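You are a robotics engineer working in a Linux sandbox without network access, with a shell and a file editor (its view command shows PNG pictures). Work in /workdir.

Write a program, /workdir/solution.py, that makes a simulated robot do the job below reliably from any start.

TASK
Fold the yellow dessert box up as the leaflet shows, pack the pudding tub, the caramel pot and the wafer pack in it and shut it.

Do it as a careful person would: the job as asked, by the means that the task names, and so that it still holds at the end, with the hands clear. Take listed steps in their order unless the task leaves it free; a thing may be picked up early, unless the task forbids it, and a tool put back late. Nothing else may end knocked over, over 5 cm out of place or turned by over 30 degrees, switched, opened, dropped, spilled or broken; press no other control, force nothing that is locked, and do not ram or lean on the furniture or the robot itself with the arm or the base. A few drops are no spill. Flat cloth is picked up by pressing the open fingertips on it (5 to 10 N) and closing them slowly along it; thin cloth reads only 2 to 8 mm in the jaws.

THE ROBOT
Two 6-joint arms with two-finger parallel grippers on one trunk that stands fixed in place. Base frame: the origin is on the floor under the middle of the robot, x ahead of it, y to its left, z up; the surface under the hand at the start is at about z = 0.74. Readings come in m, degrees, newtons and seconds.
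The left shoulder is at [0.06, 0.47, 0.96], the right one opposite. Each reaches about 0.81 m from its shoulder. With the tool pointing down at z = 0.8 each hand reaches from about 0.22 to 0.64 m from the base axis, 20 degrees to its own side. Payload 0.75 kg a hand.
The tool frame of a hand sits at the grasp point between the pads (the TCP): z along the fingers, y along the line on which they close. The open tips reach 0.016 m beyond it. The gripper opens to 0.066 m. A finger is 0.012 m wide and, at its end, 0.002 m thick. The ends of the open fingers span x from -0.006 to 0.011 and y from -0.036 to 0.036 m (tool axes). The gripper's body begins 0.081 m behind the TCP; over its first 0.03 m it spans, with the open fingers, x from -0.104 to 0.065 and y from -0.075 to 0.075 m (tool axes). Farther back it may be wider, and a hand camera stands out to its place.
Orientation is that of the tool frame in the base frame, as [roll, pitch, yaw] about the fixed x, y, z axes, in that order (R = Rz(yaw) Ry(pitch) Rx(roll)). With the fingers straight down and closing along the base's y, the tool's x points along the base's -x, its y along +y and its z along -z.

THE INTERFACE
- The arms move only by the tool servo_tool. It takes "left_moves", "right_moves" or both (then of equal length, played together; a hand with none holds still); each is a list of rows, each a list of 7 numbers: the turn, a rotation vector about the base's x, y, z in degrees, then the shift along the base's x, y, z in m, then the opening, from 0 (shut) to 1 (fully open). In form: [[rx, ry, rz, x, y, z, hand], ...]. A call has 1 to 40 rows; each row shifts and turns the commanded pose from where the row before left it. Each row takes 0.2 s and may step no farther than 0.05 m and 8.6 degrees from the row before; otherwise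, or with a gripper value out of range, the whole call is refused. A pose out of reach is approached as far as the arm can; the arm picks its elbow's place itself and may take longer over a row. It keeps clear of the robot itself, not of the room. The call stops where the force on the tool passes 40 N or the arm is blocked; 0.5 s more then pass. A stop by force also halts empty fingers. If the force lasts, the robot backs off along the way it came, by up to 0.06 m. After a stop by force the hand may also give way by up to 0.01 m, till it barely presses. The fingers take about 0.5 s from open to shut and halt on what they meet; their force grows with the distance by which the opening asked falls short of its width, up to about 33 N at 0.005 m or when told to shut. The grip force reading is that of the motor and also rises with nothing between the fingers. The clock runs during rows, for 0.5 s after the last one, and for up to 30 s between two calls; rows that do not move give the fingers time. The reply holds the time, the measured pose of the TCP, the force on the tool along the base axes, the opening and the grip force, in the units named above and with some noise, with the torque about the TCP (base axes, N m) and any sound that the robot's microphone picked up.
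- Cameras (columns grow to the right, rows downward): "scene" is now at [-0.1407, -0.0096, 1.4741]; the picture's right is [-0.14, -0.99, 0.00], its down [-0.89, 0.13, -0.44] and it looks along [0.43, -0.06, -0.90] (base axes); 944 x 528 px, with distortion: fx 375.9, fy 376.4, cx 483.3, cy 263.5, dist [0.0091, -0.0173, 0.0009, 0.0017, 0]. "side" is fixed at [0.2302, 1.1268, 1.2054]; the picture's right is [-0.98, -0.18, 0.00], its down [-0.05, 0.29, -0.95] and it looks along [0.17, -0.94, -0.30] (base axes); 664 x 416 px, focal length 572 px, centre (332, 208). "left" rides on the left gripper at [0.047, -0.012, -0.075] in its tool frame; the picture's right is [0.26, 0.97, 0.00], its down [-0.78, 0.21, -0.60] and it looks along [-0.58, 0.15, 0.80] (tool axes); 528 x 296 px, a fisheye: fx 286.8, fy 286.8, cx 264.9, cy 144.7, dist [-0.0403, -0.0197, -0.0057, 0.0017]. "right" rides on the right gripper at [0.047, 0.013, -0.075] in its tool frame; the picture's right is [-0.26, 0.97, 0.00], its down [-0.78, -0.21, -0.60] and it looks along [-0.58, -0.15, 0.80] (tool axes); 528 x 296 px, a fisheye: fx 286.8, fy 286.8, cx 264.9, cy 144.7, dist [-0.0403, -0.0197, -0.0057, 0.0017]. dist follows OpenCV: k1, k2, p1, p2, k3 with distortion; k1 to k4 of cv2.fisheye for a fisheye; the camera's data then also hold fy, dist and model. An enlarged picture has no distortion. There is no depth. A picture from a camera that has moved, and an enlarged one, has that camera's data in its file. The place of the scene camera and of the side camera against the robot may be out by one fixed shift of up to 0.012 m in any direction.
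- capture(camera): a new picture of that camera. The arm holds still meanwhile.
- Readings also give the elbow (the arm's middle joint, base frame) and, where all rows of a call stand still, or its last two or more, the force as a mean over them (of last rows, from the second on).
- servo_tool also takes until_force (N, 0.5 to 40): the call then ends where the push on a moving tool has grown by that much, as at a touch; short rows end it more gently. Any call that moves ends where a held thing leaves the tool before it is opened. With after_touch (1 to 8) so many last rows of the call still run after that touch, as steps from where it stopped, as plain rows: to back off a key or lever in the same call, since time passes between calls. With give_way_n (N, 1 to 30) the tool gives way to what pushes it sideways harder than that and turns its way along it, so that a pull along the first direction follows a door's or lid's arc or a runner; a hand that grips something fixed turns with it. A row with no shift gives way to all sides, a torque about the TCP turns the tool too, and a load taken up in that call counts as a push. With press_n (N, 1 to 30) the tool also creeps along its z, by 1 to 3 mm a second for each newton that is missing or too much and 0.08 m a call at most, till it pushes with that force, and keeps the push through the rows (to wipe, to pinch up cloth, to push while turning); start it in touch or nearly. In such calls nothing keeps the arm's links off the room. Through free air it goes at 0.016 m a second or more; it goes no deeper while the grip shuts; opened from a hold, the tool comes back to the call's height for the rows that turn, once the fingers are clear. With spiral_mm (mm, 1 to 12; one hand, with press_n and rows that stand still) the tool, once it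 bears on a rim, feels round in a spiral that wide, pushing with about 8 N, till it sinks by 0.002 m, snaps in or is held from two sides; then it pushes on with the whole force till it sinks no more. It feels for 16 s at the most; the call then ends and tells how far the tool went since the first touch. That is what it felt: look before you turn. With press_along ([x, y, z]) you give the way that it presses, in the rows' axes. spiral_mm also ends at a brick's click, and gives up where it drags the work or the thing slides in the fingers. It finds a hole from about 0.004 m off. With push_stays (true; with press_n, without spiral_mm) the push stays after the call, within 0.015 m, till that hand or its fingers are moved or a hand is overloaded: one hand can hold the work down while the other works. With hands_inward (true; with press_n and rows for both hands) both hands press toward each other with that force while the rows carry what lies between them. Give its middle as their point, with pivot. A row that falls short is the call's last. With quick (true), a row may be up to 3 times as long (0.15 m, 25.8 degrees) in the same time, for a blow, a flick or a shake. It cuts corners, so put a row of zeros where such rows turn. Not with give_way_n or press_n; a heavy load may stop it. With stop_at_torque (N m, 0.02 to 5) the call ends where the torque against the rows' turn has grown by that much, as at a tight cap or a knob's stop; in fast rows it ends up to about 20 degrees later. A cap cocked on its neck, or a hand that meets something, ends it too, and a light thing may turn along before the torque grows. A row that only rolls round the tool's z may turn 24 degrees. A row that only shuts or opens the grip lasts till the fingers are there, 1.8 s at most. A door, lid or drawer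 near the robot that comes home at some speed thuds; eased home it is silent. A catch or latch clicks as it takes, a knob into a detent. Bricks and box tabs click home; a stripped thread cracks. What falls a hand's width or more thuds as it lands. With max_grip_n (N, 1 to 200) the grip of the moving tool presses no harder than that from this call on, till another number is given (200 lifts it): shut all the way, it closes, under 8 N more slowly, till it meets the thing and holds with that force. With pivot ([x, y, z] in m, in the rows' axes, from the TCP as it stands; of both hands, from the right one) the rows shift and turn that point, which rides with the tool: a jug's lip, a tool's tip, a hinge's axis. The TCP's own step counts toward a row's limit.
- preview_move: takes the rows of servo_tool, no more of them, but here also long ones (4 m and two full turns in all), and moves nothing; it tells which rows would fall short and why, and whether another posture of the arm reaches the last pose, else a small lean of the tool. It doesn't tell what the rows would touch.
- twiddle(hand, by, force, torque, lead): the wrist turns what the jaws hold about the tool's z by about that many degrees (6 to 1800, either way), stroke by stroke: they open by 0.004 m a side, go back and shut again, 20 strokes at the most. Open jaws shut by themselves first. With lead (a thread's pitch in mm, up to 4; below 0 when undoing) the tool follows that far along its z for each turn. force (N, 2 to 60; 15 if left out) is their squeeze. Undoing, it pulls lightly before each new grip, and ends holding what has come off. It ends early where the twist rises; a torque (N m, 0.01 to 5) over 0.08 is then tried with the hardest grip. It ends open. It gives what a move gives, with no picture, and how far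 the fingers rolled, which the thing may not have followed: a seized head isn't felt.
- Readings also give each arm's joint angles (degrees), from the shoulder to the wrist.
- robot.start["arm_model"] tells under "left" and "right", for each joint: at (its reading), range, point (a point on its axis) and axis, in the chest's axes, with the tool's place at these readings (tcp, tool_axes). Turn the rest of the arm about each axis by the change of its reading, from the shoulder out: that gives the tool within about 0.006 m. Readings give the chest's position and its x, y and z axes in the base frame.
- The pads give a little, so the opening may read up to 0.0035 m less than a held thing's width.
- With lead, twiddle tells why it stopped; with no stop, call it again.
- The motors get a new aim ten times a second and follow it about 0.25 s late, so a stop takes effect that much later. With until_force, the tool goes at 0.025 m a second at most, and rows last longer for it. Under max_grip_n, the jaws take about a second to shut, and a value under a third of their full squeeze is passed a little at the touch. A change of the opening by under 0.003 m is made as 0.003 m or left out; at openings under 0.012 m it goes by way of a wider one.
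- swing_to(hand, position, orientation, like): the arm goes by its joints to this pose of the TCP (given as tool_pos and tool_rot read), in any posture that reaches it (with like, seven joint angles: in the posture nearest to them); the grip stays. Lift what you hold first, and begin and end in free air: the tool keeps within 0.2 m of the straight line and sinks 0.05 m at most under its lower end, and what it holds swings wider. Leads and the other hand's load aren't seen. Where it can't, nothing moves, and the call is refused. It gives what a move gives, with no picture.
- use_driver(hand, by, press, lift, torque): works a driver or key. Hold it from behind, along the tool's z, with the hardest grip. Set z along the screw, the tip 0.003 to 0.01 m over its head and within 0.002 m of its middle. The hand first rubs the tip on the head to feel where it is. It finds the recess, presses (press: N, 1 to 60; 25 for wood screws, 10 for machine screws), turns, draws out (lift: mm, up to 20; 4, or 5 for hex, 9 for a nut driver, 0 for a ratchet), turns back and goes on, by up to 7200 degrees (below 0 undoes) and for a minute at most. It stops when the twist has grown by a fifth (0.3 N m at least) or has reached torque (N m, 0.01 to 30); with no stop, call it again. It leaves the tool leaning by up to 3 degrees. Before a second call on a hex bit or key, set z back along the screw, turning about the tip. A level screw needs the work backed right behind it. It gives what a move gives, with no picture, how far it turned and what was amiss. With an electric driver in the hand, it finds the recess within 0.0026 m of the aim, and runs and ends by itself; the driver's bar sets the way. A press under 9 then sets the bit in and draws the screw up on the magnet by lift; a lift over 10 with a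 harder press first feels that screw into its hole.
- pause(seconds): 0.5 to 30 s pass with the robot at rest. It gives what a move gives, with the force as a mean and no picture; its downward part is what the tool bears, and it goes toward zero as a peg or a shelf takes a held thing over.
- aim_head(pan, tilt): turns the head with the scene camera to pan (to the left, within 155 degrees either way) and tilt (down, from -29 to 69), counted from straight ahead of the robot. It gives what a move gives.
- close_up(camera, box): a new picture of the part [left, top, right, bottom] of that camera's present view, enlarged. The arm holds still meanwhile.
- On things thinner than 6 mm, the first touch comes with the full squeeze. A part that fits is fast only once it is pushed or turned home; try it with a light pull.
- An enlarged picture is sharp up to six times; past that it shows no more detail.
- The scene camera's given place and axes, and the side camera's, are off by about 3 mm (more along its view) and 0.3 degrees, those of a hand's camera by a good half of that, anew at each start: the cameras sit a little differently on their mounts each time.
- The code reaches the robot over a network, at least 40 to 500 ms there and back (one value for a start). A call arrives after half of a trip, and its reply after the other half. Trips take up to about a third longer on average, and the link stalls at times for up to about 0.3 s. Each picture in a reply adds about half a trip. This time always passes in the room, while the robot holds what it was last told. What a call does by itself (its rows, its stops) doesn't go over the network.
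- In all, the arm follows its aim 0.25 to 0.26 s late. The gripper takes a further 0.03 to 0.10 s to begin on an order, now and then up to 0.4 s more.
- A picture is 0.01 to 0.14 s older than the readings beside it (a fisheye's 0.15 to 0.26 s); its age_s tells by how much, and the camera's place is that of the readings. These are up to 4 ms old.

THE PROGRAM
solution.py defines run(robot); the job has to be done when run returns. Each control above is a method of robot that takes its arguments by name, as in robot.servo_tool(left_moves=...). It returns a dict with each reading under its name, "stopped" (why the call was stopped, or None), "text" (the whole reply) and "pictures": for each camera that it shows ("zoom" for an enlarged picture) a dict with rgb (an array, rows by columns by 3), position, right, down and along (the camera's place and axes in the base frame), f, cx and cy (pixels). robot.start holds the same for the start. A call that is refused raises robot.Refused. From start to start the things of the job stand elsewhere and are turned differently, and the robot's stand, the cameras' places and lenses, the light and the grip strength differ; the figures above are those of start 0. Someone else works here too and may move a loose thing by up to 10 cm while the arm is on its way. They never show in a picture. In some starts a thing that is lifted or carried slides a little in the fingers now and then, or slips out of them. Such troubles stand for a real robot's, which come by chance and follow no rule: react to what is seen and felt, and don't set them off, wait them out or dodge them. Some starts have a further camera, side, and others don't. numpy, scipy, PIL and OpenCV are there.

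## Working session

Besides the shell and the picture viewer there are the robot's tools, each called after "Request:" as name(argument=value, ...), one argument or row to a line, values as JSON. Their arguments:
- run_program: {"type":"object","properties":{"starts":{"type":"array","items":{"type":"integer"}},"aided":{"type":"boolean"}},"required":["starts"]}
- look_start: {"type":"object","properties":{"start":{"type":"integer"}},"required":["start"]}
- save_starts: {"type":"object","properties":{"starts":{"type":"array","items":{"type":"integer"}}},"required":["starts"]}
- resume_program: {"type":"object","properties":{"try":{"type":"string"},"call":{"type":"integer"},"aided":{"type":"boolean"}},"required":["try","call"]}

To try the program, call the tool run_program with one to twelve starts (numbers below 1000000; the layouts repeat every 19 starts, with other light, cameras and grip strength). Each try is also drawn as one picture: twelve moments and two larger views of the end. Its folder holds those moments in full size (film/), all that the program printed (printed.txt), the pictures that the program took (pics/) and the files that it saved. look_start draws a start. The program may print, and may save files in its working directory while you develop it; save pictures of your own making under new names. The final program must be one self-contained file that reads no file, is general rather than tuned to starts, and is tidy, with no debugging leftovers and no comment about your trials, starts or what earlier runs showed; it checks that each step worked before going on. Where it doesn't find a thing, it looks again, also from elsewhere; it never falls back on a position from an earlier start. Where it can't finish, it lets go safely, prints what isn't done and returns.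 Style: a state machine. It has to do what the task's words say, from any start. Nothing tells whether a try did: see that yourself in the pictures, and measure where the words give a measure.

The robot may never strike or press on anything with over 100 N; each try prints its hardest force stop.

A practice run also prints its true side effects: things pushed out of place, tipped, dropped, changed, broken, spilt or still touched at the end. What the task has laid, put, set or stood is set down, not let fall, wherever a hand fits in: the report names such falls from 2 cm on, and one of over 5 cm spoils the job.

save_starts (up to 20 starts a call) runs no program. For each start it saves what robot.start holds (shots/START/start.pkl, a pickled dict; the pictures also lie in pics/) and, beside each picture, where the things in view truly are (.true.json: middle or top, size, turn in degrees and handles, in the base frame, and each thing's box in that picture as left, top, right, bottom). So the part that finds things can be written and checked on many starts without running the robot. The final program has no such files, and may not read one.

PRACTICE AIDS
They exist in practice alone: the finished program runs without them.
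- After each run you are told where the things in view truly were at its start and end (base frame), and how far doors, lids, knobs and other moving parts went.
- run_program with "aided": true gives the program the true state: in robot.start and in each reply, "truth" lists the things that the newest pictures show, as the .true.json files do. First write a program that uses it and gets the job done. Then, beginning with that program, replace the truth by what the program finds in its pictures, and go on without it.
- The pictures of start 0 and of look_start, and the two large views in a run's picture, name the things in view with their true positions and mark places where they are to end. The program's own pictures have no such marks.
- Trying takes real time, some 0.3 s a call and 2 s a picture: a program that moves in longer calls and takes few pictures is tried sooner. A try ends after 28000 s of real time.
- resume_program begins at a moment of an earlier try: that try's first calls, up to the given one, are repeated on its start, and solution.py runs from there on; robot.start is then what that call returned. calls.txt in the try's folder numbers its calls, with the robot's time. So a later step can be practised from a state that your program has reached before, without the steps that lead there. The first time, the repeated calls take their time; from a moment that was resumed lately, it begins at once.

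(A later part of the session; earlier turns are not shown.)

```bash
cd /workdir/dev; wc -l core.py model.py vision.py eyes.py act.py carry.py job.py dbg.py; cat b.sh dry.sh; cat core.py model.py
```

```text
  305 core.py
  133 model.py
  369 vision.py
  117 eyes.py
  321 act.py
  161 carry.py
  260 job.py
  140 dbg.py
 1806 total
#!/bin/bash
# b.sh 'python settings' : build the dev solution
cd /workdir/dev; echo "$1" > /tmp/set.py; cat core.py model.py vision.py eyes.py act.py carry.py job.py dbg.py /tmp/set.py > ../solution.py; python -m pyflakes ../solution.py 2>/dev/null | head; python -c "compile(open('../solution.py').read(),'s','exec')"
#!/bin/bash
cd /workdir/dev; echo $1 | tr ' ' '\n' | xargs -P2 -I{} sh -c 'OMP_NUM_THREADS=1 DRYRUN=1 python fake.py {} > /tmp/dry{}.txt 2>&1'; for k in $1; do echo "-- $k"; uniq /tmp/dry$k.txt | cut -c1-220 | head -${N:-20}; done
import collections
import contextlib
import copy
import itertools
import re

import cv2
import numpy as np
from scipy.optimize import least_squares
from scipy.spatial import cKDTree
from scipy.spatial.transform import Rotation as Rot

X, Y, Z = np.eye(3)


class Setback(Exception):
    """A step has not gone as planned."""


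def unit(v):
    v = np.asarray(v, float)
    return v / np.linalg.norm(v)


def exp_rot(v):
    return cv2.Rodrigues(np.asarray(v, float))[0]


def log_rot(R):
    return Rot.from_matrix(R).as_rotvec()


def turn(axis, degrees):
    return exp_rot(np.radians(degrees) * unit(axis))


def frame(z, y):
    """Tool axes with the fingers along z that close as nearly along y as can be."""
    z = unit(z)
    y = unit(np.asarray(y, float) - z * np.dot(y, z))
    return np.c_[np.cross(y, z), y, z]


def cross(a, b):
    return a[..., [1, 2, 0]] * b[..., [2, 0, 1]] - a[..., [2, 0, 1]] * b[..., [1, 2, 0]]


JOINTS = [0, 1, 3, 4, 5, 6]
STIFFNESS = np.array([43, 265, 227, 10, 37, 10.4])
FRICTION = np.radians([0.18, 0.65, 0.39, 0.14, 0.1, 0.25])
SAG = np.radians([0, -0.17, -0.16, -0.9, -0.5, 0])
LAG = np.array([0.05, 0, 0, 0.58, 0.08, 0.03])
FULL_GAP = 0.066
CAMERA_MOUNT = np.array([0.047, 0.0124, -0.0755])


class Chain:
    """Kinematics of one arm."""

    def __init__(self, start, hand):
        model, chest = start['arm_model'][hand], np.array(start['chest position'])
        self.home = np.radians(np.array(model['at'])[JOINTS])
        self.limits = np.radians(np.array(model['range'])[JOINTS])
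        self.points = np.array(model['point'])[JOINTS] + chest
        self.axes = np.array([unit(model['axis'][i]) for i in JOINTS])
        self.skews = np.array([np.cross(np.eye(3), a) for a in self.axes])
        self.squares = self.skews @ self.skews
        self.tcp = np.array(model['tcp']) + chest
        self.tool = Rot.from_matrix(np.array(model['tool_axes']).T).as_matrix()

    def mounted(self, shift, tilt):
        """The same arm with its foot a little shifted and tilted."""
        other, R, foot = copy.copy(self), exp_rot([*tilt, 0]), self.points[0]
        other.points, other.tcp = ((p - foot) @ R.T + foot + shift for p in (self.points, self.tcp))
        other.axes, other.tool = self.axes @ R.T, R @ self.tool
        other.skews, other.squares = R @ self.skews @ R.T, R @ self.squares @ R.T
        return other

    def links(self, q):
        d = (q - self.home)[:, None, None]
        turns = np.eye(3) + np.sin(d) * self.skews + (1 - np.cos(d)) * self.squares
        R, t, points, axes = np.eye(3), np.zeros(3), np.empty((6, 3)), np.empty((6, 3))
        for i in range(6):
            points[i], axes[i] = R @ self.points[i] + t, R @ self.axes[i]
            R = R @ turns[i]
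            t = points[i] - R @ self.points[i]
        return R @ self.tcp + t, R @ self.tool, points, axes

    def pose(self, q):
        return self.links(q)[:2]

    def solve(self, p, R, q, rounds=40):
        """Joint angles for a pose, from the guess q on, and the miss that is left."""
        for _ in range(rounds):
            p1, R1, points, axes = self.links(q)
            e = np.concatenate([p - p1, 0.2 * cv2.Rodrigues(R @ R1.T)[0].ravel()])
            if e @ e < 1e-10:
                break
            J = np.vstack([cross(axes, p1 - points).T, 0.2 * axes.T])
            d = np.linalg.solve(J.T @ J + (1e-6 + 0.02 * (e @ e)) * np.eye(6), J.T @ e)
            q = np.clip(q + d * min(1, 0.3 / (np.abs(d).max() + 1e-12)), *self.limits.T)
        return q, np.sqrt(e @ e)

    def posture(self, p, R):
        """The joint angles for a pose, with the elbow up and the wrist bent down, and the miss."""
        x, y, _ = p - 0.216 * R[:, 2] - self.points[0]
        q = np.r_[np.arctan2(y, x) * self.axes[0, 2], 0.3, 1.3, 0, 1.3, 0]
        _, unrolled, _, axes = self.links(q)
        between = unrolled.T @ R
        q[5] = np.arctan2(between[1, 0] - between[0, 1], between[0, 0] + between[1, 1]) * (axes[5] @ unrolled[:, 2])
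        found = self.solve(p, R, q, 100)
        if found[1] > 1e-4:
            found = min(found, self.solve(p, R, found[0] * [1, 1, 1, 1, 1, -1], 100), key=lambda f: f[1])
        return found

    def slack(self, p, R):
        """How much farther than a pose the arm could reach."""
        return 0.6 - np.linalg.norm(p - 0.216 * R[:, 2] - self.points[1])

    def give(self, q, force):
        """How far the motors' aim has to lead to bear the arm's weight and push with a force."""
        p, R, points, axes = self.links(q)
        centres = np.vstack([(points[1:5] + points[2:6]) / 2, p - 0.12 * R[:, 2]])
        weights = 9.81 * np.array([0.8, 0.32, 0.41, 0.12, 0.6])
        moments = np.array([weights[max(i - 1, 0):] @ (centres[max(i - 1, 0):] - points[i]) for i in range(6)])
        gravity = (cross(moments, -Z) * axes).sum(1)
        return SAG * gravity + (cross(p + 0.016 * R[:, 2] - points, force) * axes).sum(1) / STIFFNESS


def read_pose(reading, hand):
    return np.array(reading[hand + '_tool_pos']), Rot.from_euler('xyz', reading[hand + '_tool_rot'], degrees=True).as_matrix()


class Arm:
    """What one arm has been told, in true poses, and the rows that tell it more."""

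    def __init__(self, start, hand):
        self.name = hand
        self.chain = self.nominal = Chain(start, hand)
        self.side = np.sign(self.chain.points[0, 1])
        self.mount = CAMERA_MOUNT * [1, -self.side, 1], read_pose(start, hand)[1].T @ View(start['pictures'][hand]).R
        self.offset, self.errors = np.zeros(6), np.zeros(17)
        self.gap, self.adrift, self.parked, self.load = FULL_GAP, False, False, None
        self.restart(self.chain.home)

    def correct(self, errors):
        """Take on the errors of the six joints, of the foot's place and tilt, and of the camera's place and turn."""
        self.q, self.offset, self.errors = self.q + errors[:6] - self.offset, errors[:6], errors
        self.chain = self.nominal.mounted(errors[6:9], errors[9:11])
        self.p, self.R = self.chain.pose(self.q)

    def camera(self, read_joints, errors):
        p, R = self.nominal.mounted(errors[6:9], errors[9:11]).pose(read_joints + errors[:6])
        return p + R @ (self.mount[0] + errors[11:14]), R @ exp_rot(errors[14:]) @ self.mount[1]

    def restart(self, q):
        self.q, self.lead, self.trim, self.force = q, np.zeros(6), np.zeros(6), np.zeros(3)
        self.p, self.R = self.chain.pose(q)
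        self.told = self.aim()[:2]

    def aim(self, haste=0):
        q = self.q - self.offset + self.chain.give(self.q, self.force) + self.lead + self.trim + haste
        return *self.nominal.pose(q), self.gap

    def row(self, aim, limit):
        """The step from the last aim to the next, if need be in several equal parts."""
        p, R, gap = aim
        step = np.r_[np.degrees(log_rot(R @ self.told[1].T)), p - self.told[0]]
        self.told = p, R
        return step, int(max(np.linalg.norm(step[:3]) / 8.4, np.linalg.norm(step[3:]) / 0.048) / limit) + 1, gap / FULL_GAP

    def aims(self, way, step=0.03, turn_step=7, roll_step=2):
        states, q = [], self.q
        for point in way:
            p0, R0, f0, g0 = states[-1][1:] if states else (self.p, self.R, self.force, self.gap)
            p1, R1 = np.asarray(point.get('p', p0), float), point.get('R', R0)
            f1, g1 = np.asarray(point.get('force', f0), float), point.get('gap', g0)
            v = log_rot(R1 @ R0.T)
            n = point.get('rows') or int(max(np.linalg.norm(p1 - p0) / point.get('step', step),
                                             np.degrees(np.linalg.norm(v)) / turn_step,
                                             np.linalg.norm(f1 - f0) / 5) - 1e-6) + 1
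            n = max(n, round(np.degrees(abs(self.chain.solve(p1, R1, q)[0][3] - q[3])) / roll_step))
            for t in np.arange(1, n + 1) / n:
                p, R = p0 + (p1 - p0) * t, exp_rot(v * t) @ R0
                q, miss = self.chain.solve(p, R, q)
                states.append((q, p, R, f0 + (f1 - f0) * t, g0 + (g1 - g0) * t))
        out, self.path = [], states
        for state, following in zip(states + states[-1:], states[1:] + states[-1:] * 2):
            haste = LAG * (following[0] - self.q) / 0.4
            self.lead = np.clip(self.lead + 4 * (state[0] - self.q), -FRICTION, FRICTION)
            self.q, self.p, self.R, self.force, self.gap = state
            out.append(self.aim(haste))
        return out


class Rig:
    """Both arms and the cameras."""

    def __init__(self, robot):
        self.robot, self.reading = robot, robot.start
        self.heard = ''
        self.left, self.right = Arm(robot.start, 'left'), Arm(robot.start, 'right')

    def call(self, tool, **arguments):
        try:
            reply = getattr(self.robot, tool)(**arguments)
        except self.robot.Refused as refusal:
            raise Setback(f'{tool} was refused: {refusal}') from None
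        if 'left_tool_pos' in reply:
            self.reading = reply
        self.heard += ' '.join(re.findall(r'heard: (.*)', reply['text']))
        return reply

    def joints(self, arm):
        q = np.radians(np.array(self.reading[arm.name + '_joint angles'])[JOINTS])
        return q + arm.offset

    def pose(self, arm):
        return arm.chain.pose(self.joints(arm))

    def gap(self, arm):
        return self.reading[arm.name + '_opening']

    def regain(self, arm):
        """After a call was cut short, make sure again of what the arm has been told."""
        arm.restart(arm.q)
        self.call('swing_to', hand=arm.name, position=arm.told[0].tolist(),
                  orientation=Rot.from_matrix(arm.told[1]).as_euler('xyz', degrees=True).tolist(),
                  like=np.insert(np.degrees(arm.q - arm.offset), 2, 0).tolist())
        arm.adrift = False

    def travel(self, arm, first, height=0.1):
        """Waypoints that lead up, across by the joints and down to just over a waypoint."""
        ends = [dict(p=p + max(BOARD_TOP + height - p[2], 0) * unit(Z - R[:, 2]) / unit(Z - R[:, 2])[2], R=R)
                for p, R in ((arm.p, arm.R), (first['p'], first['R']))]
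        q0, q1 = arm.chain.solve(ends[0]['p'], arm.R, arm.q)[0], arm.chain.posture(**ends[1])[0]
        n = int(max(np.degrees(np.abs(q1 - q0)) / [6, 6, 8, 8, 10, 10])) + 1
        across = [dict(zip('pR', arm.chain.pose(q0 + (q1 - q0) * t)), rows=1) for t in np.arange(1, n + 1) / n]
        across[-1]['gap'] = first.get('gap', arm.gap)
        return [dict(ends[0], force=np.zeros(3)), *across, first]

    def go(self, arm, first, height=0.1, wait=0):
        arm.trim = np.zeros(6)
        self.move(arm, *self.travel(arm, first, height), quick=True, wait=wait)

    def play(self, aims, wait=0, **options):
        """Send each arm through its aims, and go on where card has only slid out of the fingers."""
        count, done = max(map(len, aims.values())) + wait, 0
        while done < count:
            rows, index = {arm: [] for arm in aims}, []
            while len(index) < 36 and done < count:
                steps = {arm: arm.row(a[min(done, len(a) - 1)], 3 if options.get('quick') else 1) for arm, a in aims.items()}
                n = max(parts for _, parts, _ in steps.values())
                for arm, (step, _, opening) in steps.items():
                    rows[arm] += [[*(step / n).tolist(), float(opening)]] * n
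                index, done = index + [done] * n, done + 1
            for arm in aims:
                arm.parked = False
            reply = self.call('servo_tool', **{arm.name + '_moves': r for arm, r in rows.items()}, **options)
            if reply['stopped'] or 'out of reach' in reply['text']:
                why = reply['stopped'] or 'a pose was out of reach'
                carry_on = 'left the tool' in why and not any(arm.load for arm in aims)
                for arm in aims:
                    if not carry_on:
                        arm.restart(self.joints(arm))
                    arm.told, arm.adrift = read_pose(self.reading, arm.name), True
                if not carry_on:
                    raise Setback(why)
                row = re.search(r'row (\d+)', why)
                done = index[min(int(row[1]), len(index)) - 1 if row else -1]

    def together(self, ways, wait=0, **options):
        self.play({arm: arm.aims(way, roll_step=9 if options.get('quick') else 2) for arm, way in ways.items()}, wait, **options)

    def move(self, arm, *way, step=0.03, turn_step=7, wait=0, **options):
        self.play({arm: arm.aims(way, step, turn_step, 9 if options.get('quick') else 2)}, wait, **options)

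    def settle(self, *arms, within=0.001, tries=3):
        for _ in range(tries):
            rows = {}
            for arm in arms:
                if np.linalg.norm(self.pose(arm)[0] - arm.p) > within:
                    e = arm.q - self.joints(arm)
                    arm.trim = arm.trim + 0.8 * e
                    arm.lead = arm.lead + 0.6 * (np.clip(arm.lead + 6 * e, -FRICTION, FRICTION) - arm.lead)
                    rows[arm] = [arm.aim()]
            if not rows:
                break
            self.play(rows, wait=1)


def tip(side=0, gap=FULL_GAP):
    """The inner edge of a fingertip in the tool frame; side is +1 or -1, or 0 for the point between them."""
    return np.array([0.0025, side * gap / 2, 0.016])


def at(point, R, local=tip(), **more):
    """The waypoint that puts a point of the tool at a place."""
    return dict(p=np.asarray(point, float) - R @ local, R=R, **more)


def leaning(closing, towards=Z, degrees=0):
    """Fingers down, closing along a level direction, with the wrist leaning over toward another."""
    R = frame(-Z, closing)
    return turn(np.cross(Z, towards), degrees) @ R if degrees else R


TABLE_TOP, BOARD_TOP = 0.74, 0.756
NEAR, FAR = -1, 1


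def level_grid(x, y, z):
    return np.stack(np.broadcast_arrays(x[:, None], y[None], z), -1)


def mirrored(half):
    return half + [(-u, v) for u, v in reversed(half)]


def blank():
    """The panels of the flat blank in mm: parent, a point of the crease, the way out from it, outline."""
    panels = {
        'base': (None, None, None, mirrored([(91.5, -66.6), (91.5, 66.6)])),
        'front': ('base', (0, 66.6), (0, 1), mirrored([(94, 66.6), (94, 114.7)])),
        'rim': ('front', (0, 114.7), (0, 1), mirrored([(89, 114.7), (89, 121.4)])),
        'inner': ('rim', (0, 121.4), (0, 1), mirrored([(89, 121.4), (86, 168), (70, 168), (67, 171), (35, 171), (32, 168)])),
        'back': ('base', (0, -66.6), (0, -1), mirrored([(94, -114.7), (94, -66.6)])),
        'lid': ('back', (0, -114.7), (0, -1), mirrored([(87.3, -238), (87.3, -114.7)])),
        'flap': ('lid', (0, -238), (0, -1), mirrored([(70, -277.4), (82, -238)]))}
    for s in NEAR, FAR:
        for name, parent, crease, out, outline in (
                ('side', 'base', (91.5, 0), (1, 0), [(91.5, -63.3), (139.7, -63.3), (139.7, 63.3), (91.5, 63.3)]),
                ('front ear', ('side', s), (116, 63.3), (0, 1),
                 [(95.3, 63.3), (137.7, 63.3), (137.7, 104), (128, 123.5), (95.3, 123.5)]),
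                ('back ear', ('side', s), (116, -63.3), (0, -1),
                 [(95.3, -118), (128, -118), (137.7, -98.5), (137.7, -63.3), (95.3, -63.3)]),
                ('wing', 'lid', (87.1, -176), (1, 0),
                 [(87.1, -231.8), (126.6, -215.5), (126.6, -163.5), (119.2, -149), (111.2, -137), (100.2, -126.2),
                  (93.5, -122.3), (87.1, -121.5)])):
            panels[name, s] = (parent, (s * crease[0], crease[1]), (s * out[0], out[1]), [(s * u, v) for u, v in outline[::s]])
    return panels


PANELS = blank()
NAMES = list(PANELS)
OUTLINES = [np.array([(u, v, 0) for u, v in PANELS[name][3]]) / 1000 for name in NAMES]
HINGES = {name: (np.array([*crease, 0]) / 1000, np.radians(np.cross([*out, 0], Z)))
          for name, (parent, crease, out, _) in PANELS.items() if parent}


def panel_chart():
    """For each square mm round the blank the number of the panel that lies there, or -1."""
    chart = np.full((640, 320), -1, np.int32)
    for k, name in enumerate(NAMES):
        cv2.fillPoly(chart, [np.int32((np.array(PANELS[name][3]) + (160, 320)) * 16)], k, shift=4)
    return chart


CHART = panel_chart()


def panel_at(uv):
    return CHART[np.clip(uv[..., 1] * 1000 + 320.5, 0, 639).astype(int), np.clip(uv[..., 0] * 1000 + 160.5, 0, 319).astype(int)]


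def edge_points(step=5):
    """Points along the cut edges: the panel's number, the place on the blank, the way out, and whether no card lies beyond."""
    found = []
    for k, name in enumerate(NAMES):
        corners = np.array(PANELS[name][3], float)
        for a, b in zip(corners, np.roll(corners, -1, 0)):
            length = np.linalg.norm(b - a)
            out = np.cross([*(b - a) / length, 0], Z)
            out *= np.sign(out[:2] @ (a - corners.mean(0)))
            n = int(length / step) * (length > 8)
            found += [(k, np.r_[a + (b - a) * (2 + (length - 4) * (i + 0.5) / n) / length, 0] / 1000, out) for i in range(n)]
    panel, place, out = map(np.array, zip(*found))
    beyond = panel_at(place + 0.002 * out)
    parent = np.array([NAMES.index(PANELS[name][0] or name) for name in NAMES])
    cut = (beyond < 0) | ((parent[beyond] != panel) & (parent[panel] != beyond))
    return panel[cut], place[cut], out[cut], ((beyond < 0) & (panel_at(place + 0.006 * out) < 0))[cut]


EDGE_PANEL, EDGE_PLACE, EDGE_OUT, EDGE_OPEN = edge_points()


class Box:
    """Where the blank lies and how far its creases are bent, in degrees."""

    def __init__(self, x, y, yaw, bends=None):
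        self.x, self.y, self.yaw = x, y, yaw
        self.bends = {**dict.fromkeys(HINGES, 0), **(bends or {})}

    def bent(self, bends):
        return Box(self.x, self.y, self.yaw, {**self.bends, **bends})

    def places(self, panels=NAMES):
        """The turns and shifts that take panels from the flat blank to where they are."""
        found = {'base': (turn(Z, self.yaw), np.array([self.x, self.y, BOARD_TOP + 0.0015]))}

        def place(panel):
            if panel not in found:
                (R, t), (crease, axis) = place(PANELS[panel][0]), HINGES[panel]
                turned = R @ exp_rot(axis * self.bends[panel])
                found[panel] = turned, t + (R - turned) @ crease
            return found[panel]

        return [place(panel) for panel in panels]

    def place(self, panel):
        return self.places([panel])[0]

    def corners(self):
        return np.vstack([outline @ R.T + t for outline, (R, t) in zip(OUTLINES, self.places())])

    def surface(self):
        grid = level_grid(np.arange(-0.138, 0.14, 0.006), np.arange(-0.276, 0.17, 0.006), 0)
        return np.vstack([grid[panel_at(grid) == k] @ R.T + t for k, (R, t) in enumerate(self.places())])

    def measure(self, point):
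        """A place in mm along the box and over the board."""
        return 1000 * (point - self.at(0, 0)) @ turn(Z, self.yaw)

    def on(self, panel, u, v, w=0):
        """The place of a point of a panel, given in mm; w counts from the middle of the card to its inner face."""
        R, t = self.place(panel)
        return t + R @ np.array([u, v, w]) / 1000

    def at(self, u, v, height=0):
        return self.on('base', u, v, height - 1.5)

    def along(self, u, v, w=0, panel='base'):
        return self.place(panel)[0] @ np.array([u, v, w], float)

    def outline(self):
        """Points on the outline of the upper face of the flat blank, and the way out from each."""
        R, t = self.place('base')
        return (EDGE_PLACE[EDGE_OPEN] + 0.0015 * Z) @ R.T + t, EDGE_OUT[EDGE_OPEN] @ R.T
```

```bash
cd /workdir/dev; cat vision.py eyes.py
```

```text
class View:
    """One picture with its lens and pose."""

    def __init__(self, picture):
        self.rgb = np.asarray(picture['rgb'], np.float32)
        self.p = np.array(picture['position'], float)
        self.R = Rot.from_matrix(np.array([picture['right'], picture['down'], picture['along']], float).T).as_matrix()
        self.f = np.array([picture['f'], picture.get('fy', picture['f'])], float)
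        self.centre = np.array([picture['cx'], picture['cy']], float) - 0.5
        self.dist, self.fisheye = picture.get('dist'), picture.get('model') == 'fisheye'
        self.size = np.array(self.rgb.shape[1::-1])

    def moved(self, p, R):
        other = copy.copy(self)
        other.p, other.R = p, R
        return other

    def nudged(self, change):
        return self.moved(self.p + change[:3], exp_rot(change[3:]) @ self.R)

    def project(self, points):
        Q = (np.asarray(points) - self.p) @ self.R
        if self.fisheye:
            r = np.hypot(Q[..., :1], Q[..., 1:2]) + 1e-12
            t = np.minimum(np.arctan2(r, Q[..., 2:]), 1.3)
            xy = Q[..., :2] * t * np.polyval([*self.dist[::-1], 1], t * t) / r
        else:
            xy = Q[..., :2] / np.maximum(Q[..., 2:], 1e-3)
            if self.dist is not None:
                k1, k2, p1, p2, k3 = self.dist
                s = np.minimum((xy * xy).sum(-1, keepdims=True), 2.5)
                xy = xy * (1 + s * (k1 + s * (k2 + s * k3)) + 2 * xy @ [[p2], [p1]]) + s * [p2, p1]
        return xy * self.f + self.centre

    def sees(self, pixels, margin=3):
        return ((pixels >= margin) & (pixels <= self.size - 1 - margin)).all(-1)

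    def across(self, points, out, along):
        """The pixels of points on edges, and the directions in the picture that cross the edges outward."""
        pixels = self.project(points)
        normal = (self.project(points + 0.001 * along) - pixels)[:, ::-1] * [1, -1]
        normal *= np.sign(((self.project(points + 0.001 * out) - pixels) * normal).sum(1, keepdims=True))
        return pixels, normal / (np.linalg.norm(normal, axis=1, keepdims=True) + 1e-12)


def sample(image, pixels):
    """The values of an image between its pixels."""
    flat = np.float32(pixels).reshape(-1, 2)
    rows = np.resize(flat, (len(flat) // 1000 + 1, 1000, 2))
    values = cv2.remap(image, rows, None, cv2.INTER_LINEAR, borderMode=cv2.BORDER_REPLICATE)
    return values.reshape(-1, *image.shape[2:])[:len(flat)].reshape(pixels.shape[:-1] + image.shape[2:])


def yellowness(rgb):
    return np.minimum(rgb[..., 0], 1.3 * rgb[..., 1]) - rgb[..., 2]


def is_card(rgb):
    return yellowness(rgb) > 0.45 * rgb[..., 0] + 6


def find_blank(view):
    """The flat blank that best fits the yellow in a picture, or None."""
    x, y, cell = np.arange(0.1, 0.85, 0.004), np.arange(-0.75, 0.65, 0.004), 0.004
    pixels = view.project(level_grid(x, y, BOARD_TOP))
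    seen = np.float32(is_card(sample(view.rgb, pixels)) & view.sees(pixels))
    seen, span, best = np.pad(seen, 40), np.arange(-80, 81) * cell, (0, None)
    for yaw in range(-180, 180, 3):
        shape = np.float32(panel_at(level_grid(span, span, 0) @ turn(Z, yaw)) >= 0)
        fit = cv2.matchTemplate(seen, 2 * shape - cv2.dilate(shape, np.ones((9, 9))), cv2.TM_CCORR) / shape.sum()
        i, j = np.unravel_index(fit.argmax(), fit.shape)
        best = max(best, (fit[i, j], Box(x[0] + (i + 40) * cell, y[0] + (j + 40) * cell, yaw)), key=lambda b: b[0])
    return best[1] if best[0] > 0.7 else None


def outline_edges(view, points, out, reach):
    """Where the picture turns from card to something bright, near each point of an outline."""
    pixels, normal = view.across(points, out, cross(Z, out))
    steps = np.arange(-reach - 3, reach + 3.1, 0.5)
    line = pixels[:, None] + steps[:, None] * normal[:, None]
    yellow, beyond = yellowness(sample(view.rgb, line)), sample(view.rgb, line + 4 * normal[:, None]).max(2)[:, 6:-6]
    inside, drop, slope = yellow[:, 2:-10], yellow[:, 2:-10] - yellow[:, 10:-2], yellow[:, 4:-8] - yellow[:, 8:-4]
    strength = slope * ((drop > 0.55 * inside) & (drop > 30) & (beyond > 0.6 * inside) & view.sees(line[:, 6:-6]))
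    i, j = np.arange(len(points)), strength.argmax(1)
    good = (strength[i, j] > 0) & (j > 0) & (j < strength.shape[1] - 1)
    a, b, c = (slope[i, np.clip(j + k, 0, slope.shape[1] - 1)] for k in (-1, 0, 1))
    offset = steps[6 + j] + 0.25 * np.clip((a - c) / np.minimum(a - 2 * b + c, -1e-6), -1, 1)
    return good, (pixels + offset[:, None] * normal)[good], normal[good]


def sight(view, box, reaches):
    """The pose from which the flat blank looks as in a picture, and the weights of that pose's six parts; or None."""
    points, out = box.outline()
    change, scale = np.zeros(6), np.repeat([0.01, 0.06], 3)
    for reach in reaches:
        good, found, normal = outline_edges(view.nudged(change), points, out, reach)
        if good.sum() < 50:
            return None
        fit = least_squares(lambda c: np.r_[((view.nudged(c).project(points[good]) - found) * normal).sum(1), c / scale * reach / 6],
                            change, loss='cauchy', f_scale=max(0.4, reach / 6), x_scale=scale, xtol=1e-4, ftol=1e-4)
        change = fit.x
    if np.sum(np.abs(fit.fun) < 0.8) < max(50, 0.6 * good.sum()):
        return None
    spread = 0.3 * np.linalg.inv(fit.jac.T @ fit.jac) + np.diag(np.repeat([0.0002, 0.0005], 3) ** 2)
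    return view.nudged(change), np.linalg.cholesky(np.linalg.inv(spread)).T


class Calibration:
    """The errors of the scene camera and of both arms, as far as pictures of the flat blank have shown them."""

    HAND = np.r_[np.radians([1.2, 0.8, 0.8, 3, 2.5, 3]), 0.007, 0.007, 0.003, 0.007, 0.007, [0.0015] * 3, [0.0035] * 3]
    SPREAD = np.r_[0.03, 0.03, 0.1, [0.008] * 3, [0.005] * 3, HAND, HAND]
    PARTS = {'blank': np.arange(3), 'scene': np.arange(3, 9), 'left': np.arange(9, 26), 'right': np.arange(26, 43)}

    def __init__(self):
        self.mean, self.covariance = np.zeros(43), np.eye(43)

    def errors(self, part, x=None):
        return ((self.mean if x is None else x) * self.SPREAD)[self.PARTS[part]]

    def refine(self, box, shots):
        """Take in pictures, each with the arm that took it or None, and tell where the blank lies."""
        origin = box.at(0, 0)

        def posed(arm, view, x):
            """The picture with its pose against the blank as first guessed."""
            view = view.moved(*arm.camera(view.joints, self.errors(arm.name, x))) if arm else view.nudged(self.errors('scene', x))
            shift = self.errors('blank', x)
            back = exp_rot(-shift[2] * Z)
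            return view.moved(origin + back @ (view.p - origin - shift * [1, 1, 0]), back @ view.R)

        def misfit(arm, view, seen, weights, x):
            view = posed(arm, view, x)
            return weights @ np.r_[view.p - seen.p, log_rot(view.R @ seen.R.T)]

        x, known, steps = self.mean, np.linalg.inv(self.covariance), 0.01 * np.eye(43)
        for reaches in (40, 28, 18, 10, 5, 3, 3), (12, 6, 4, 3, 3):
            sights = [(arm, view, *found) for arm, view in shots if (found := sight(posed(arm, view, x), box, reaches))]
            for softness in 300, 30, 10, 5, 5:
                H, g, agreeing = known, known @ (x - self.mean), []
                for one in sights:
                    camera = one[0].name if one[0] else 'scene'
                    e, J = misfit(*one, x), np.zeros((6, 43))
                    for i in *self.PARTS['blank'], *self.PARTS[camera]:
                        J[:, i] = (misfit(*one, x + steps[i]) - e) / 0.01
                    weight = 1 / (1 + e @ e / softness ** 2)
                    H, g = H + weight * J.T @ J, g + weight * J.T @ e
                    agreeing += [camera] * int(e @ e < 8 ** 2)
                x = x - np.linalg.solve(H, g)
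        if 'scene' not in agreeing or min(agreeing.count('left'), agreeing.count('right')) < 4:
            raise Setback('the pictures of the blank do not agree')
        self.mean[3:], self.covariance[3:, 3:] = x[3:], np.linalg.inv(H)[3:, 3:]
        self.log = [round(float(np.linalg.norm(misfit(*one, x))), 1) for one in sights]  # DEV
        shift = self.errors('blank', x)
        return Box(box.x + shift[0], box.y + shift[1], box.yaw + np.degrees(shift[2]))


def viewpoints(arm, box, view, count=8):
    """Poses, unlike each other, from which a hand's camera sees much of the blank."""
    points, side, found = box.outline()[0], arm.side, []
    for yaw, (towards, lean), v in itertools.product(range(0, 360, 30), ((Z, 0), (side * Y, 22), (side * Y, 45), (-X, 25), (side * Y - X, 35)),
                                                     (90, -10, -120)):
        R = leaning(turn(Z, yaw) @ Y, towards, lean)
        axes = R @ arm.mount[1]
        gaze = unit(axes[:, 2] - 0.2 * axes[:, 1])
        eye = box.at(0, v) - 0.25 * gaze
        p = eye - R @ arm.mount[0]
        wrist = p - 0.216 * R[:, 2]
        if p[2] < BOARD_TOP + 0.085 or min(p[0], wrist[0]) < 0.27 or max(p[0], wrist[0]) > box.x + 0.1:
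            continue
        if arm.chain.slack(p, R) > 0.015 and view.sees(view.moved(eye, axes).project(points)).sum() > 110:
            q, miss = arm.chain.posture(p, R)
            if miss < 1e-4 and abs(q[3]) < 1.5 and 0.4 < q[4] < 2.1 and abs(q[5]) < 2.9:
                found.append((q, dict(p=p, R=R)))
    chosen = found[:1]
    while len(chosen) < min(count, len(found)):
        chosen.append(max(found, key=lambda f: min(np.linalg.norm((f[0] - c[0]) * [2, 2, 2, 2, 2, 0.7]) for c in chosen)))
    return [pose for _, pose in sorted(chosen, key=lambda c: c[0][5])]


def edge_field(view, blur):
    """The strength and the doubled direction of the picture's edges; strong and faint ones count nearly alike."""
    image = cv2.GaussianBlur(np.log(view.rgb + 20), (0, 0), 1.1)
    gx, gy = (cv2.Sobel(image, cv2.CV_32F, *d, scale=1 / 8) for d in ((1, 0), (0, 1)))
    xx, xy, yy = (gx * gx).sum(2), (gx * gy).sum(2), (gy * gy).sum(2)
    strength = np.sqrt(xx + yy) + 1e-6
    field = np.dstack([xx - yy, 2 * xy]) / (strength * (strength + 0.012))[..., None]
    return cv2.GaussianBlur(field, (0, 0), blur)


def climb(score, x, steps):
    """Go on to the best of the neighbouring points for as long as one is better; score takes many points at once."""
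    moves = np.array(list(itertools.product((0, -1, 1), repeat=len(x)))) * steps
    for _ in range(12):
        scores = score(x + moves)
        x = x + moves[scores.argmax()]
        if not scores.argmax():
            break
    return scores.max(), x


def ring(radius):
    a = np.arange(24) * np.pi / 12
    return radius * np.c_[np.cos(a), np.sin(a)]


def oblong(length, width, parts):
    corners = np.array([[1, 1], [-1, 1], [-1, -1], [1, -1]]) * [length / 2, width / 2]
    return np.vstack([np.linspace(a, b, round(parts * np.linalg.norm(b - a) / length), endpoint=False)
                      for a, b in zip(corners, np.roll(corners, -1, 0))])


class Solid:
    """A convex thing with a flat top, and points along its edges with the two faces that meet there."""

    def __init__(self, outline, taper, height, coloured):
        self.outline, self.taper, self.height, self.coloured = outline, taper, height, coloured
        self.radius, self.width = np.linalg.norm(outline, axis=1).max(), np.ptp(outline[:, 1])
        self.round = self.width > 1.99 * self.radius
        up = np.tile(Z, (len(outline), 1))
        top, bottom = np.c_[outline, up[:, 2] * height / 2], np.c_[outline * taper, -up[:, 2] * height / 2]
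        along = np.roll(top, -1, 0) - top
        side = np.cross(along, top - bottom)
        edges = [(top + along / 2, along, up, side), (bottom + taper * along / 2, along, -up, side)]
        edges += [(bottom + t * (top - bottom), top - bottom, side, np.roll(side, 1, 0)) for t in np.linspace(0.1, 0.9, 6)]
        self.places, self.along, *self.faces = map(np.vstack, zip(*edges))
        self.on_rim = np.arange(len(self.places)) < 2 * len(outline)

    def stance(self, lying):
        """How it is turned when it stands or lies, and how high its middle is then."""
        tip = np.arctan2(self.radius * (1 - self.taper), self.height)
        return (turn(Y, 90 - np.degrees(tip)), self.radius * (1 + self.taper) / 2 * np.cos(tip)) if lying else (np.eye(3), self.height / 2)

    def surface(self, place):
        stance, lift = self.stance(place.lying)
        points = np.vstack([self.places * [k, k, 1] for k in (1, 0.7, 0.3)])
        return points @ (turn(Z, place.yaw) @ stance).T + place.foot + lift * Z

    def match(self, view, field, centres, turns):
        """How well the picture's edges bear out each of these poses, from 0 to 1."""
        eye = np.einsum('ni,nij->nj', view.p - centres, turns)
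        a, b = (eye @ face.T > (face * self.places).sum(1) for face in self.faces)
        n, k = np.nonzero((a != b) | (a & self.on_rim))
        points, along = (np.einsum('nij,nj->ni', turns[n], v[k]) for v in (self.places, self.along))
        pixels = view.project(points + centres[n])
        dx, dy = (view.project(points + centres[n] + 0.05 * along) - pixels).T
        across = (sample(field, pixels) * np.c_[dy * dy - dx * dx, -2 * dx * dy]).sum(1) / (dx * dx + dy * dy + 1e-12)
        return np.bincount(n, across * view.sees(pixels), len(centres)) / np.bincount(n, None, len(centres))


def is_teal(rgb):
    return np.minimum(rgb[..., 1], rgb[..., 2]) > 1.3 * rgb[..., 0] + 6


def is_brown(rgb):
    return (rgb[..., 0] > 1.5 * rgb[..., 1] + 4) & (rgb[..., 0] > 1.8 * rgb[..., 2])


def is_pale(rgb):
    return rgb.min(-1) > np.maximum(0.62 * rgb.max(-1), 65)


BOARD_HALF = np.array([0.165, 0.4])
BOARD = Solid(oblong(*2 * BOARD_HALF, 12), 1, BOARD_TOP - TABLE_TOP, is_pale)
GOODS = {'wafer pack': Solid(oblong(0.07, 0.04, 10), 1, 0.032, is_teal),
         'caramel pot': Solid(ring(0.02), 0.77, 0.033, is_brown),
         'pudding tub': Solid(ring(0.027), 0.82, 0.033, is_pale)}
Place = collections.namedtuple('Place', 'foot yaw lying score')


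def find_solid(view, solid, xs, ys, yaws, floor, lying=False):
    """The place, among those of a grid and near them, where a thing fits a picture best; floor gives the height under a point."""
    stance, lift = solid.stance(lying)
    cell, yaw_step = xs[1] - xs[0], yaws[1] - yaws[0] if len(yaws) > 1 else 0

    def feet(poses):
        return np.c_[poses[:, :2], floor(poses[:, :2])]

    def score(field):
        return lambda poses: solid.match(view, field, feet(poses) + lift * Z, Rot.from_rotvec(poses[:, 2:] * Z, degrees=True).as_matrix() @ stance)

    grid = level_grid(xs, ys, 0).reshape(-1, 3)
    centres = feet(grid) + lift * Z
    pixels, scale = view.project(centres), view.f[0] / np.linalg.norm(centres.mean(0) - view.p)
    coloured = cv2.GaussianBlur(np.float32(solid.coloured(view.rgb)), (0, 0), 0.007 * scale)
    grid = grid[view.sees(pixels) & ((sample(coloured, pixels) > 0.5) | (solid is BOARD))]
    if not len(grid):
        return Place(None, 0, lying, 0)
    coarse, middling, fine = (score(edge_field(view, blur)) for blur in (0.5 * cell * scale, 0.25 * cell * scale, 0.7))
    poses = np.vstack([grid + yaw * Z for yaw in yaws])
    scores, found = np.concatenate([coarse(part) for part in np.array_split(poses, len(poses) // 3000 + 1)]), []
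    for _ in range(6):
        x = poses[scores.argmax()]
        scores[np.abs(poses - x)[:, :2].max(1) < 1.5 * cell] = -1
        for stage, part in (middling, 0.5), (fine, 0.25), (fine, 0.1):
            best, x = climb(stage, x, part * np.array([cell, cell, yaw_step]))
        found.append(Place(feet(x[None])[0], x[2], lying, best))
    return max(found, key=lambda place: place.score)


class Likeness:
    """How well a shape of the box explains the yellow faces and the dark cut edges in a picture."""

    def __init__(self, view):
        self.view, self.scale = view, view.f[0] / np.linalg.norm(view.p - [0.42, -0.1, BOARD_TOP]) / 1000
        rgb = cv2.GaussianBlur(view.rgb, (0, 0), 0.6)
        card = np.clip((yellowness(rgb) / (rgb[..., 0] + 12) - 0.38) / 0.2, -1, 1)
        self.card = cv2.resize(card * np.clip((rgb[..., 0] - 35) / 40, 0, 1), None, fx=0.5, fy=0.5, interpolation=cv2.INTER_AREA)
        around = cv2.morphologyEx(rgb[..., 0], cv2.MORPH_CLOSE, np.ones((int(2.5 * self.scale) * 2 + 1,) * 2))
        dark = np.maximum((around - rgb[..., 0]) / (around + 40) - 0.06, 0)
        self.dark = {blur: cv2.GaussianBlur(dark, (0, 0), blur * self.scale) * blur for blur in (1.2, 2.5)}

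    def cover(self, places):
        mask = np.zeros(self.card.shape, np.uint8)
        faces = [outline @ R.T + t + 0.0015 * R[:, 2] * np.sign((self.view.p - t) @ R[:, 2]) for outline, (R, t) in zip(OUTLINES, places)]
        pixels = np.int32((self.view.project(np.vstack(faces)) - 0.5) * 8 + 0.5)
        for corners in np.split(pixels, np.cumsum([len(face) for face in faces])[:-1]):
            cv2.fillPoly(mask, [corners], 1, shift=4)
        return mask

    def score(self, box, blur):
        """The area in square mm that speaks for this shape."""
        places = box.places()
        R, t = map(np.array, zip(*places))
        points = np.einsum('nij,nj->ni', R[EDGE_PANEL], EDGE_PLACE) + t[EDGE_PANEL]
        facing = np.einsum('nij,nj->ni', R[EDGE_PANEL], EDGE_OUT) @ unit(self.view.p - box.at(0, -60))
        points, facing = points[facing > 0.1], facing[facing > 0.1]
        local, eye = (points - t[:, None]) @ R, (self.view.p - t[:, None]) @ R
        share = local[..., 2:] / (local[..., 2:] - eye[..., 2:] + 1e-9)
        behind = (local[..., 2] * np.sign(eye[..., 2]) < -0.001) & (panel_at(local + share * (eye - local)) == np.arange(len(R))[:, None])
        dark = sample(self.dark[blur], self.view.project(points))
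        return (self.card * self.cover(places)).sum() * 4 / self.scale ** 2 + 60 * (dark * np.minimum(facing, 0.5) * 2) @ ~behind.any(0)

    def misfit(self, box):
        """The share of the yellow near the box that lies outside this shape, and of the shape that is not yellow."""
        cover = self.cover(box.places())
        near = cv2.dilate(cover, np.ones((int(15 * self.scale),) * 2))
        return np.array([((self.card > 0.5) & (near > cover)).sum(), ((self.card < -0.5) & (cover > 0)).sum()]) / max(cover.sum(), 1)


def fit_box(view, box, creases):
    """The place of the box, and the bends of these creases, that best explain a picture; and the misfit."""
    likeness, guess = Likeness(view), np.array([1000 * box.x, 1000 * box.y, 2 * box.yaw, *(box.bends[c] / 1.5 for c in creases)])
    single = np.eye(len(guess))
    moves = list(single) + [(single[3 + creases.index(PANELS[c][0])] - k * single[3 + i]) for i, c in enumerate(creases)
                            if PANELS[c][0] in creases and c in ('rim', 'inner', 'lid', 'flap') for k in (1, 2)]

    def shape(x):
        return Box(x[0] / 1000, x[1] / 1000, x[2] / 2, {**box.bends, **dict(zip(creases, 1.5 * x[3:]))})

    def value(x, blur):
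        return likeness.score(shape(x), blur) - np.abs(x - guess).sum() - 100 * np.maximum(-x[3:], 0).sum()

    x = guess
    for step, blur in (8, 2.5), (3, 2.5), (0, 2.5), (3, 2.5), (1.5, 1.2), (0.7, 1.2), (0.35, 1.2):
        best = value(x, blur)
        for i in range(3, len(x)) if not step else ():
            best, x = max([(best, x)] + [(value(y, blur), y) for y in x + (np.arange(0, 90, 3.0) - x[i])[:, None] * single[i]], key=lambda f: f[0])
        for _ in range(8 if step else 0):
            before = best
            for move in moves:
                for sign in 1, -1:
                    while (tried := value(x + sign * step * move, blur)) > best:
                        best, x = tried, x + sign * step * move
            if best < before + 2:
                break
    return shape(x), likeness.misfit(shape(x))


class Eyes(Rig):
    """The robot with what it knows of the things in front of it."""

    def __init__(self, robot):
        super().__init__(robot)
        self.calibration, self.scene = Calibration(), None
        self.box, self.board, self.table_end, self.goods = None, None, None, {}
        self.loose = []

    def picture(self, camera):
        return View(self.call('capture', camera=camera)['pictures'][camera])

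    def hand_picture(self, arm):
        view = self.picture(arm.name)
        view.joints = self.joints(arm) - arm.offset
        return view.moved(*arm.camera(view.joints, arm.errors))

    def close_up(self, points, corrected=True):
        """An enlarged picture from the scene camera that shows all these points."""
        error = self.calibration.errors('scene')
        pixels = self.scene.nudged(error).project(points)
        part = np.r_[np.maximum(pixels.min(0) - 8, 0), np.minimum(pixels.max(0) + 8, self.scene.size)]
        view = View(self.call('close_up', camera='scene', box=part.tolist())['pictures']['zoom'])
        return view.nudged(error) if corrected else view

    def search_blank(self):
        for pan, tilt in (0, 54), (-25, 50), (25, 50), (0, 40):
            self.call('aim_head', pan=pan, tilt=tilt)
            self.scene = self.picture('scene')
            self.box = find_blank(self.scene)
            if self.box:
                return
        raise Setback('the flat box is nowhere to be seen')

    def calibrate(self):
        """Let all three cameras look at the flat blank, and learn from it where they and the hands truly are."""
        shots = [(None, self.close_up(self.box.corners(), corrected=False))]
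        for arm in self.left, self.right:
            for pose in viewpoints(arm, self.box, View(self.robot.start['pictures'][arm.name])):
                self.go(arm, pose, wait=6)
                shots.append((arm, self.hand_picture(arm)))
            park(self, arm)
        self.box = self.calibration.refine(self.box, shots)
        for arm in self.left, self.right:
            arm.correct(self.calibration.errors(arm.name))

    def look_at_board(self):
        """Find the board, and how far beyond its left end the table goes."""
        self.scene = self.picture('scene')
        view = self.scene.nudged(self.calibration.errors('scene'))
        xs, ys = self.box.x + np.arange(-0.12, 0.12, 0.008), self.box.y + np.arange(-0.3, 0.2, 0.008)
        board = find_solid(view, BOARD, xs, ys, np.arange(-8, 9, 2), lambda xy: np.full(len(xy), TABLE_TOP))
        if board.score < 0.5:
            raise Setback('the board is not to be seen')
        self.board, beyond = board, BOARD_HALF[1] + np.arange(0.025, 0.3, 0.004)
        points = level_grid(np.arange(-0.15, 0.15, 0.005), beyond, 0) @ turn(Z, board.yaw).T + board.foot
        edge = np.median(np.linalg.norm(sample(edge_field(view, 1.5), view.project(points)), axis=-1), axis=0) > 0.3
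        self.table_end = beyond[edge.argmax() if edge.any() else -1]

    def on_board(self, xy):
        """A place along the board's own axes."""
        return (xy[..., :2] - self.board.foot[:2]) @ turn(Z, self.board.yaw)[:2, :2]

    def floor(self, xy, margin=0):
        return np.where((np.abs(self.on_board(xy)) < BOARD_HALF + margin).all(-1), BOARD_TOP, TABLE_TOP)

    def look_at_box(self):
        """Measure where the box is and how far its loose creases are bent."""
        for margin in 0.01, 0.04, 0.1:
            corners = self.box.corners()
            view = self.close_up(np.vstack([corners + margin * d for d in (X, -X, Y, -Y)]))
            self.box, misfit = fit_box(view, self.box, self.loose)
            if misfit[0] < 0.03 and view.sees(view.project(self.box.corners())).all():
                return
        raise Setback('the box does not look as it should')

    def find(self, view, name, xs, ys, floor, lying=False):
        solid = GOODS[name]
        yaws = np.arange(0, 360, 30) if lying else [0] if solid.round else np.arange(0, 180, 15)
        return find_solid(view, solid, xs, ys, yaws, floor, lying)

    def find_again(self, view, name, reach=0.016):
        """A thing near the place where it was seen last, or None."""
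        last, span = self.goods[name], np.arange(-reach, reach + 0.001, 0.004)
        place = self.find(view, name, last.foot[0] + span, last.foot[1] + span, lambda xy: np.full(len(xy), last.foot[2]), last.lying)
        return place if place.score > min(0.6, 0.85 * last.score) else None

    def find_anywhere(self, view, name, xs, ys):
        """A thing in the tray or around it, standing or lying, or None."""
        areas = [(xs, ys, self.floor, 0.6)]
        if self.box.bends['rim'] > 45:
            inside = self.box.x + np.arange(-0.072, 0.073, 0.004), self.box.y + np.arange(-0.048, 0.045, 0.004)
            areas.insert(0, (*inside, lambda xy: np.full(len(xy), BOARD_TOP + 0.003), 0.42))
        for xs, ys, floor, needed in areas:
            place = self.find(view, name, xs, ys, floor)
            if GOODS[name].round and place.score < 0.68:
                place = max(place, self.find(view, name, xs, ys, floor, lying=True), key=lambda p: p.score - 0.08 * p.lying)
            if place.score > needed:
                return place
        return None

    def look_at_goods(self):
        """Find the three things, with the left hand's camera if the scene camera doesn't show one."""
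        x, y, _ = self.board.foot
        xs, ys = np.arange(x - 0.22, x + 0.22, 0.004), np.arange(self.box.y - 0.07, y + self.table_end, 0.004)
        view = self.close_up(np.vstack([level_grid(xs[[0, -1]], ys[[0, -1]], z).reshape(-1, 3) for z in (TABLE_TOP, BOARD_TOP + 0.04)]))
        found = {name: name in self.goods and self.find_again(view, name) or self.find_anywhere(view, name, xs, ys) for name in GOODS}
        for y in np.linspace(max(ys[0], 0), ys[-1], 3):
            if all(found.values()):
                break
            self.go(self.left, dict(p=np.array([0.38, y + 0.08, 0.98]), R=leaning(-X, Y, 15)), wait=6)
            view = self.hand_picture(self.left)
            found = {name: place or self.find_anywhere(view, name, xs, ys) for name, place in found.items()}
        park(self, self.left)
        self.goods = {name: place for name, place in found.items() if place}
```

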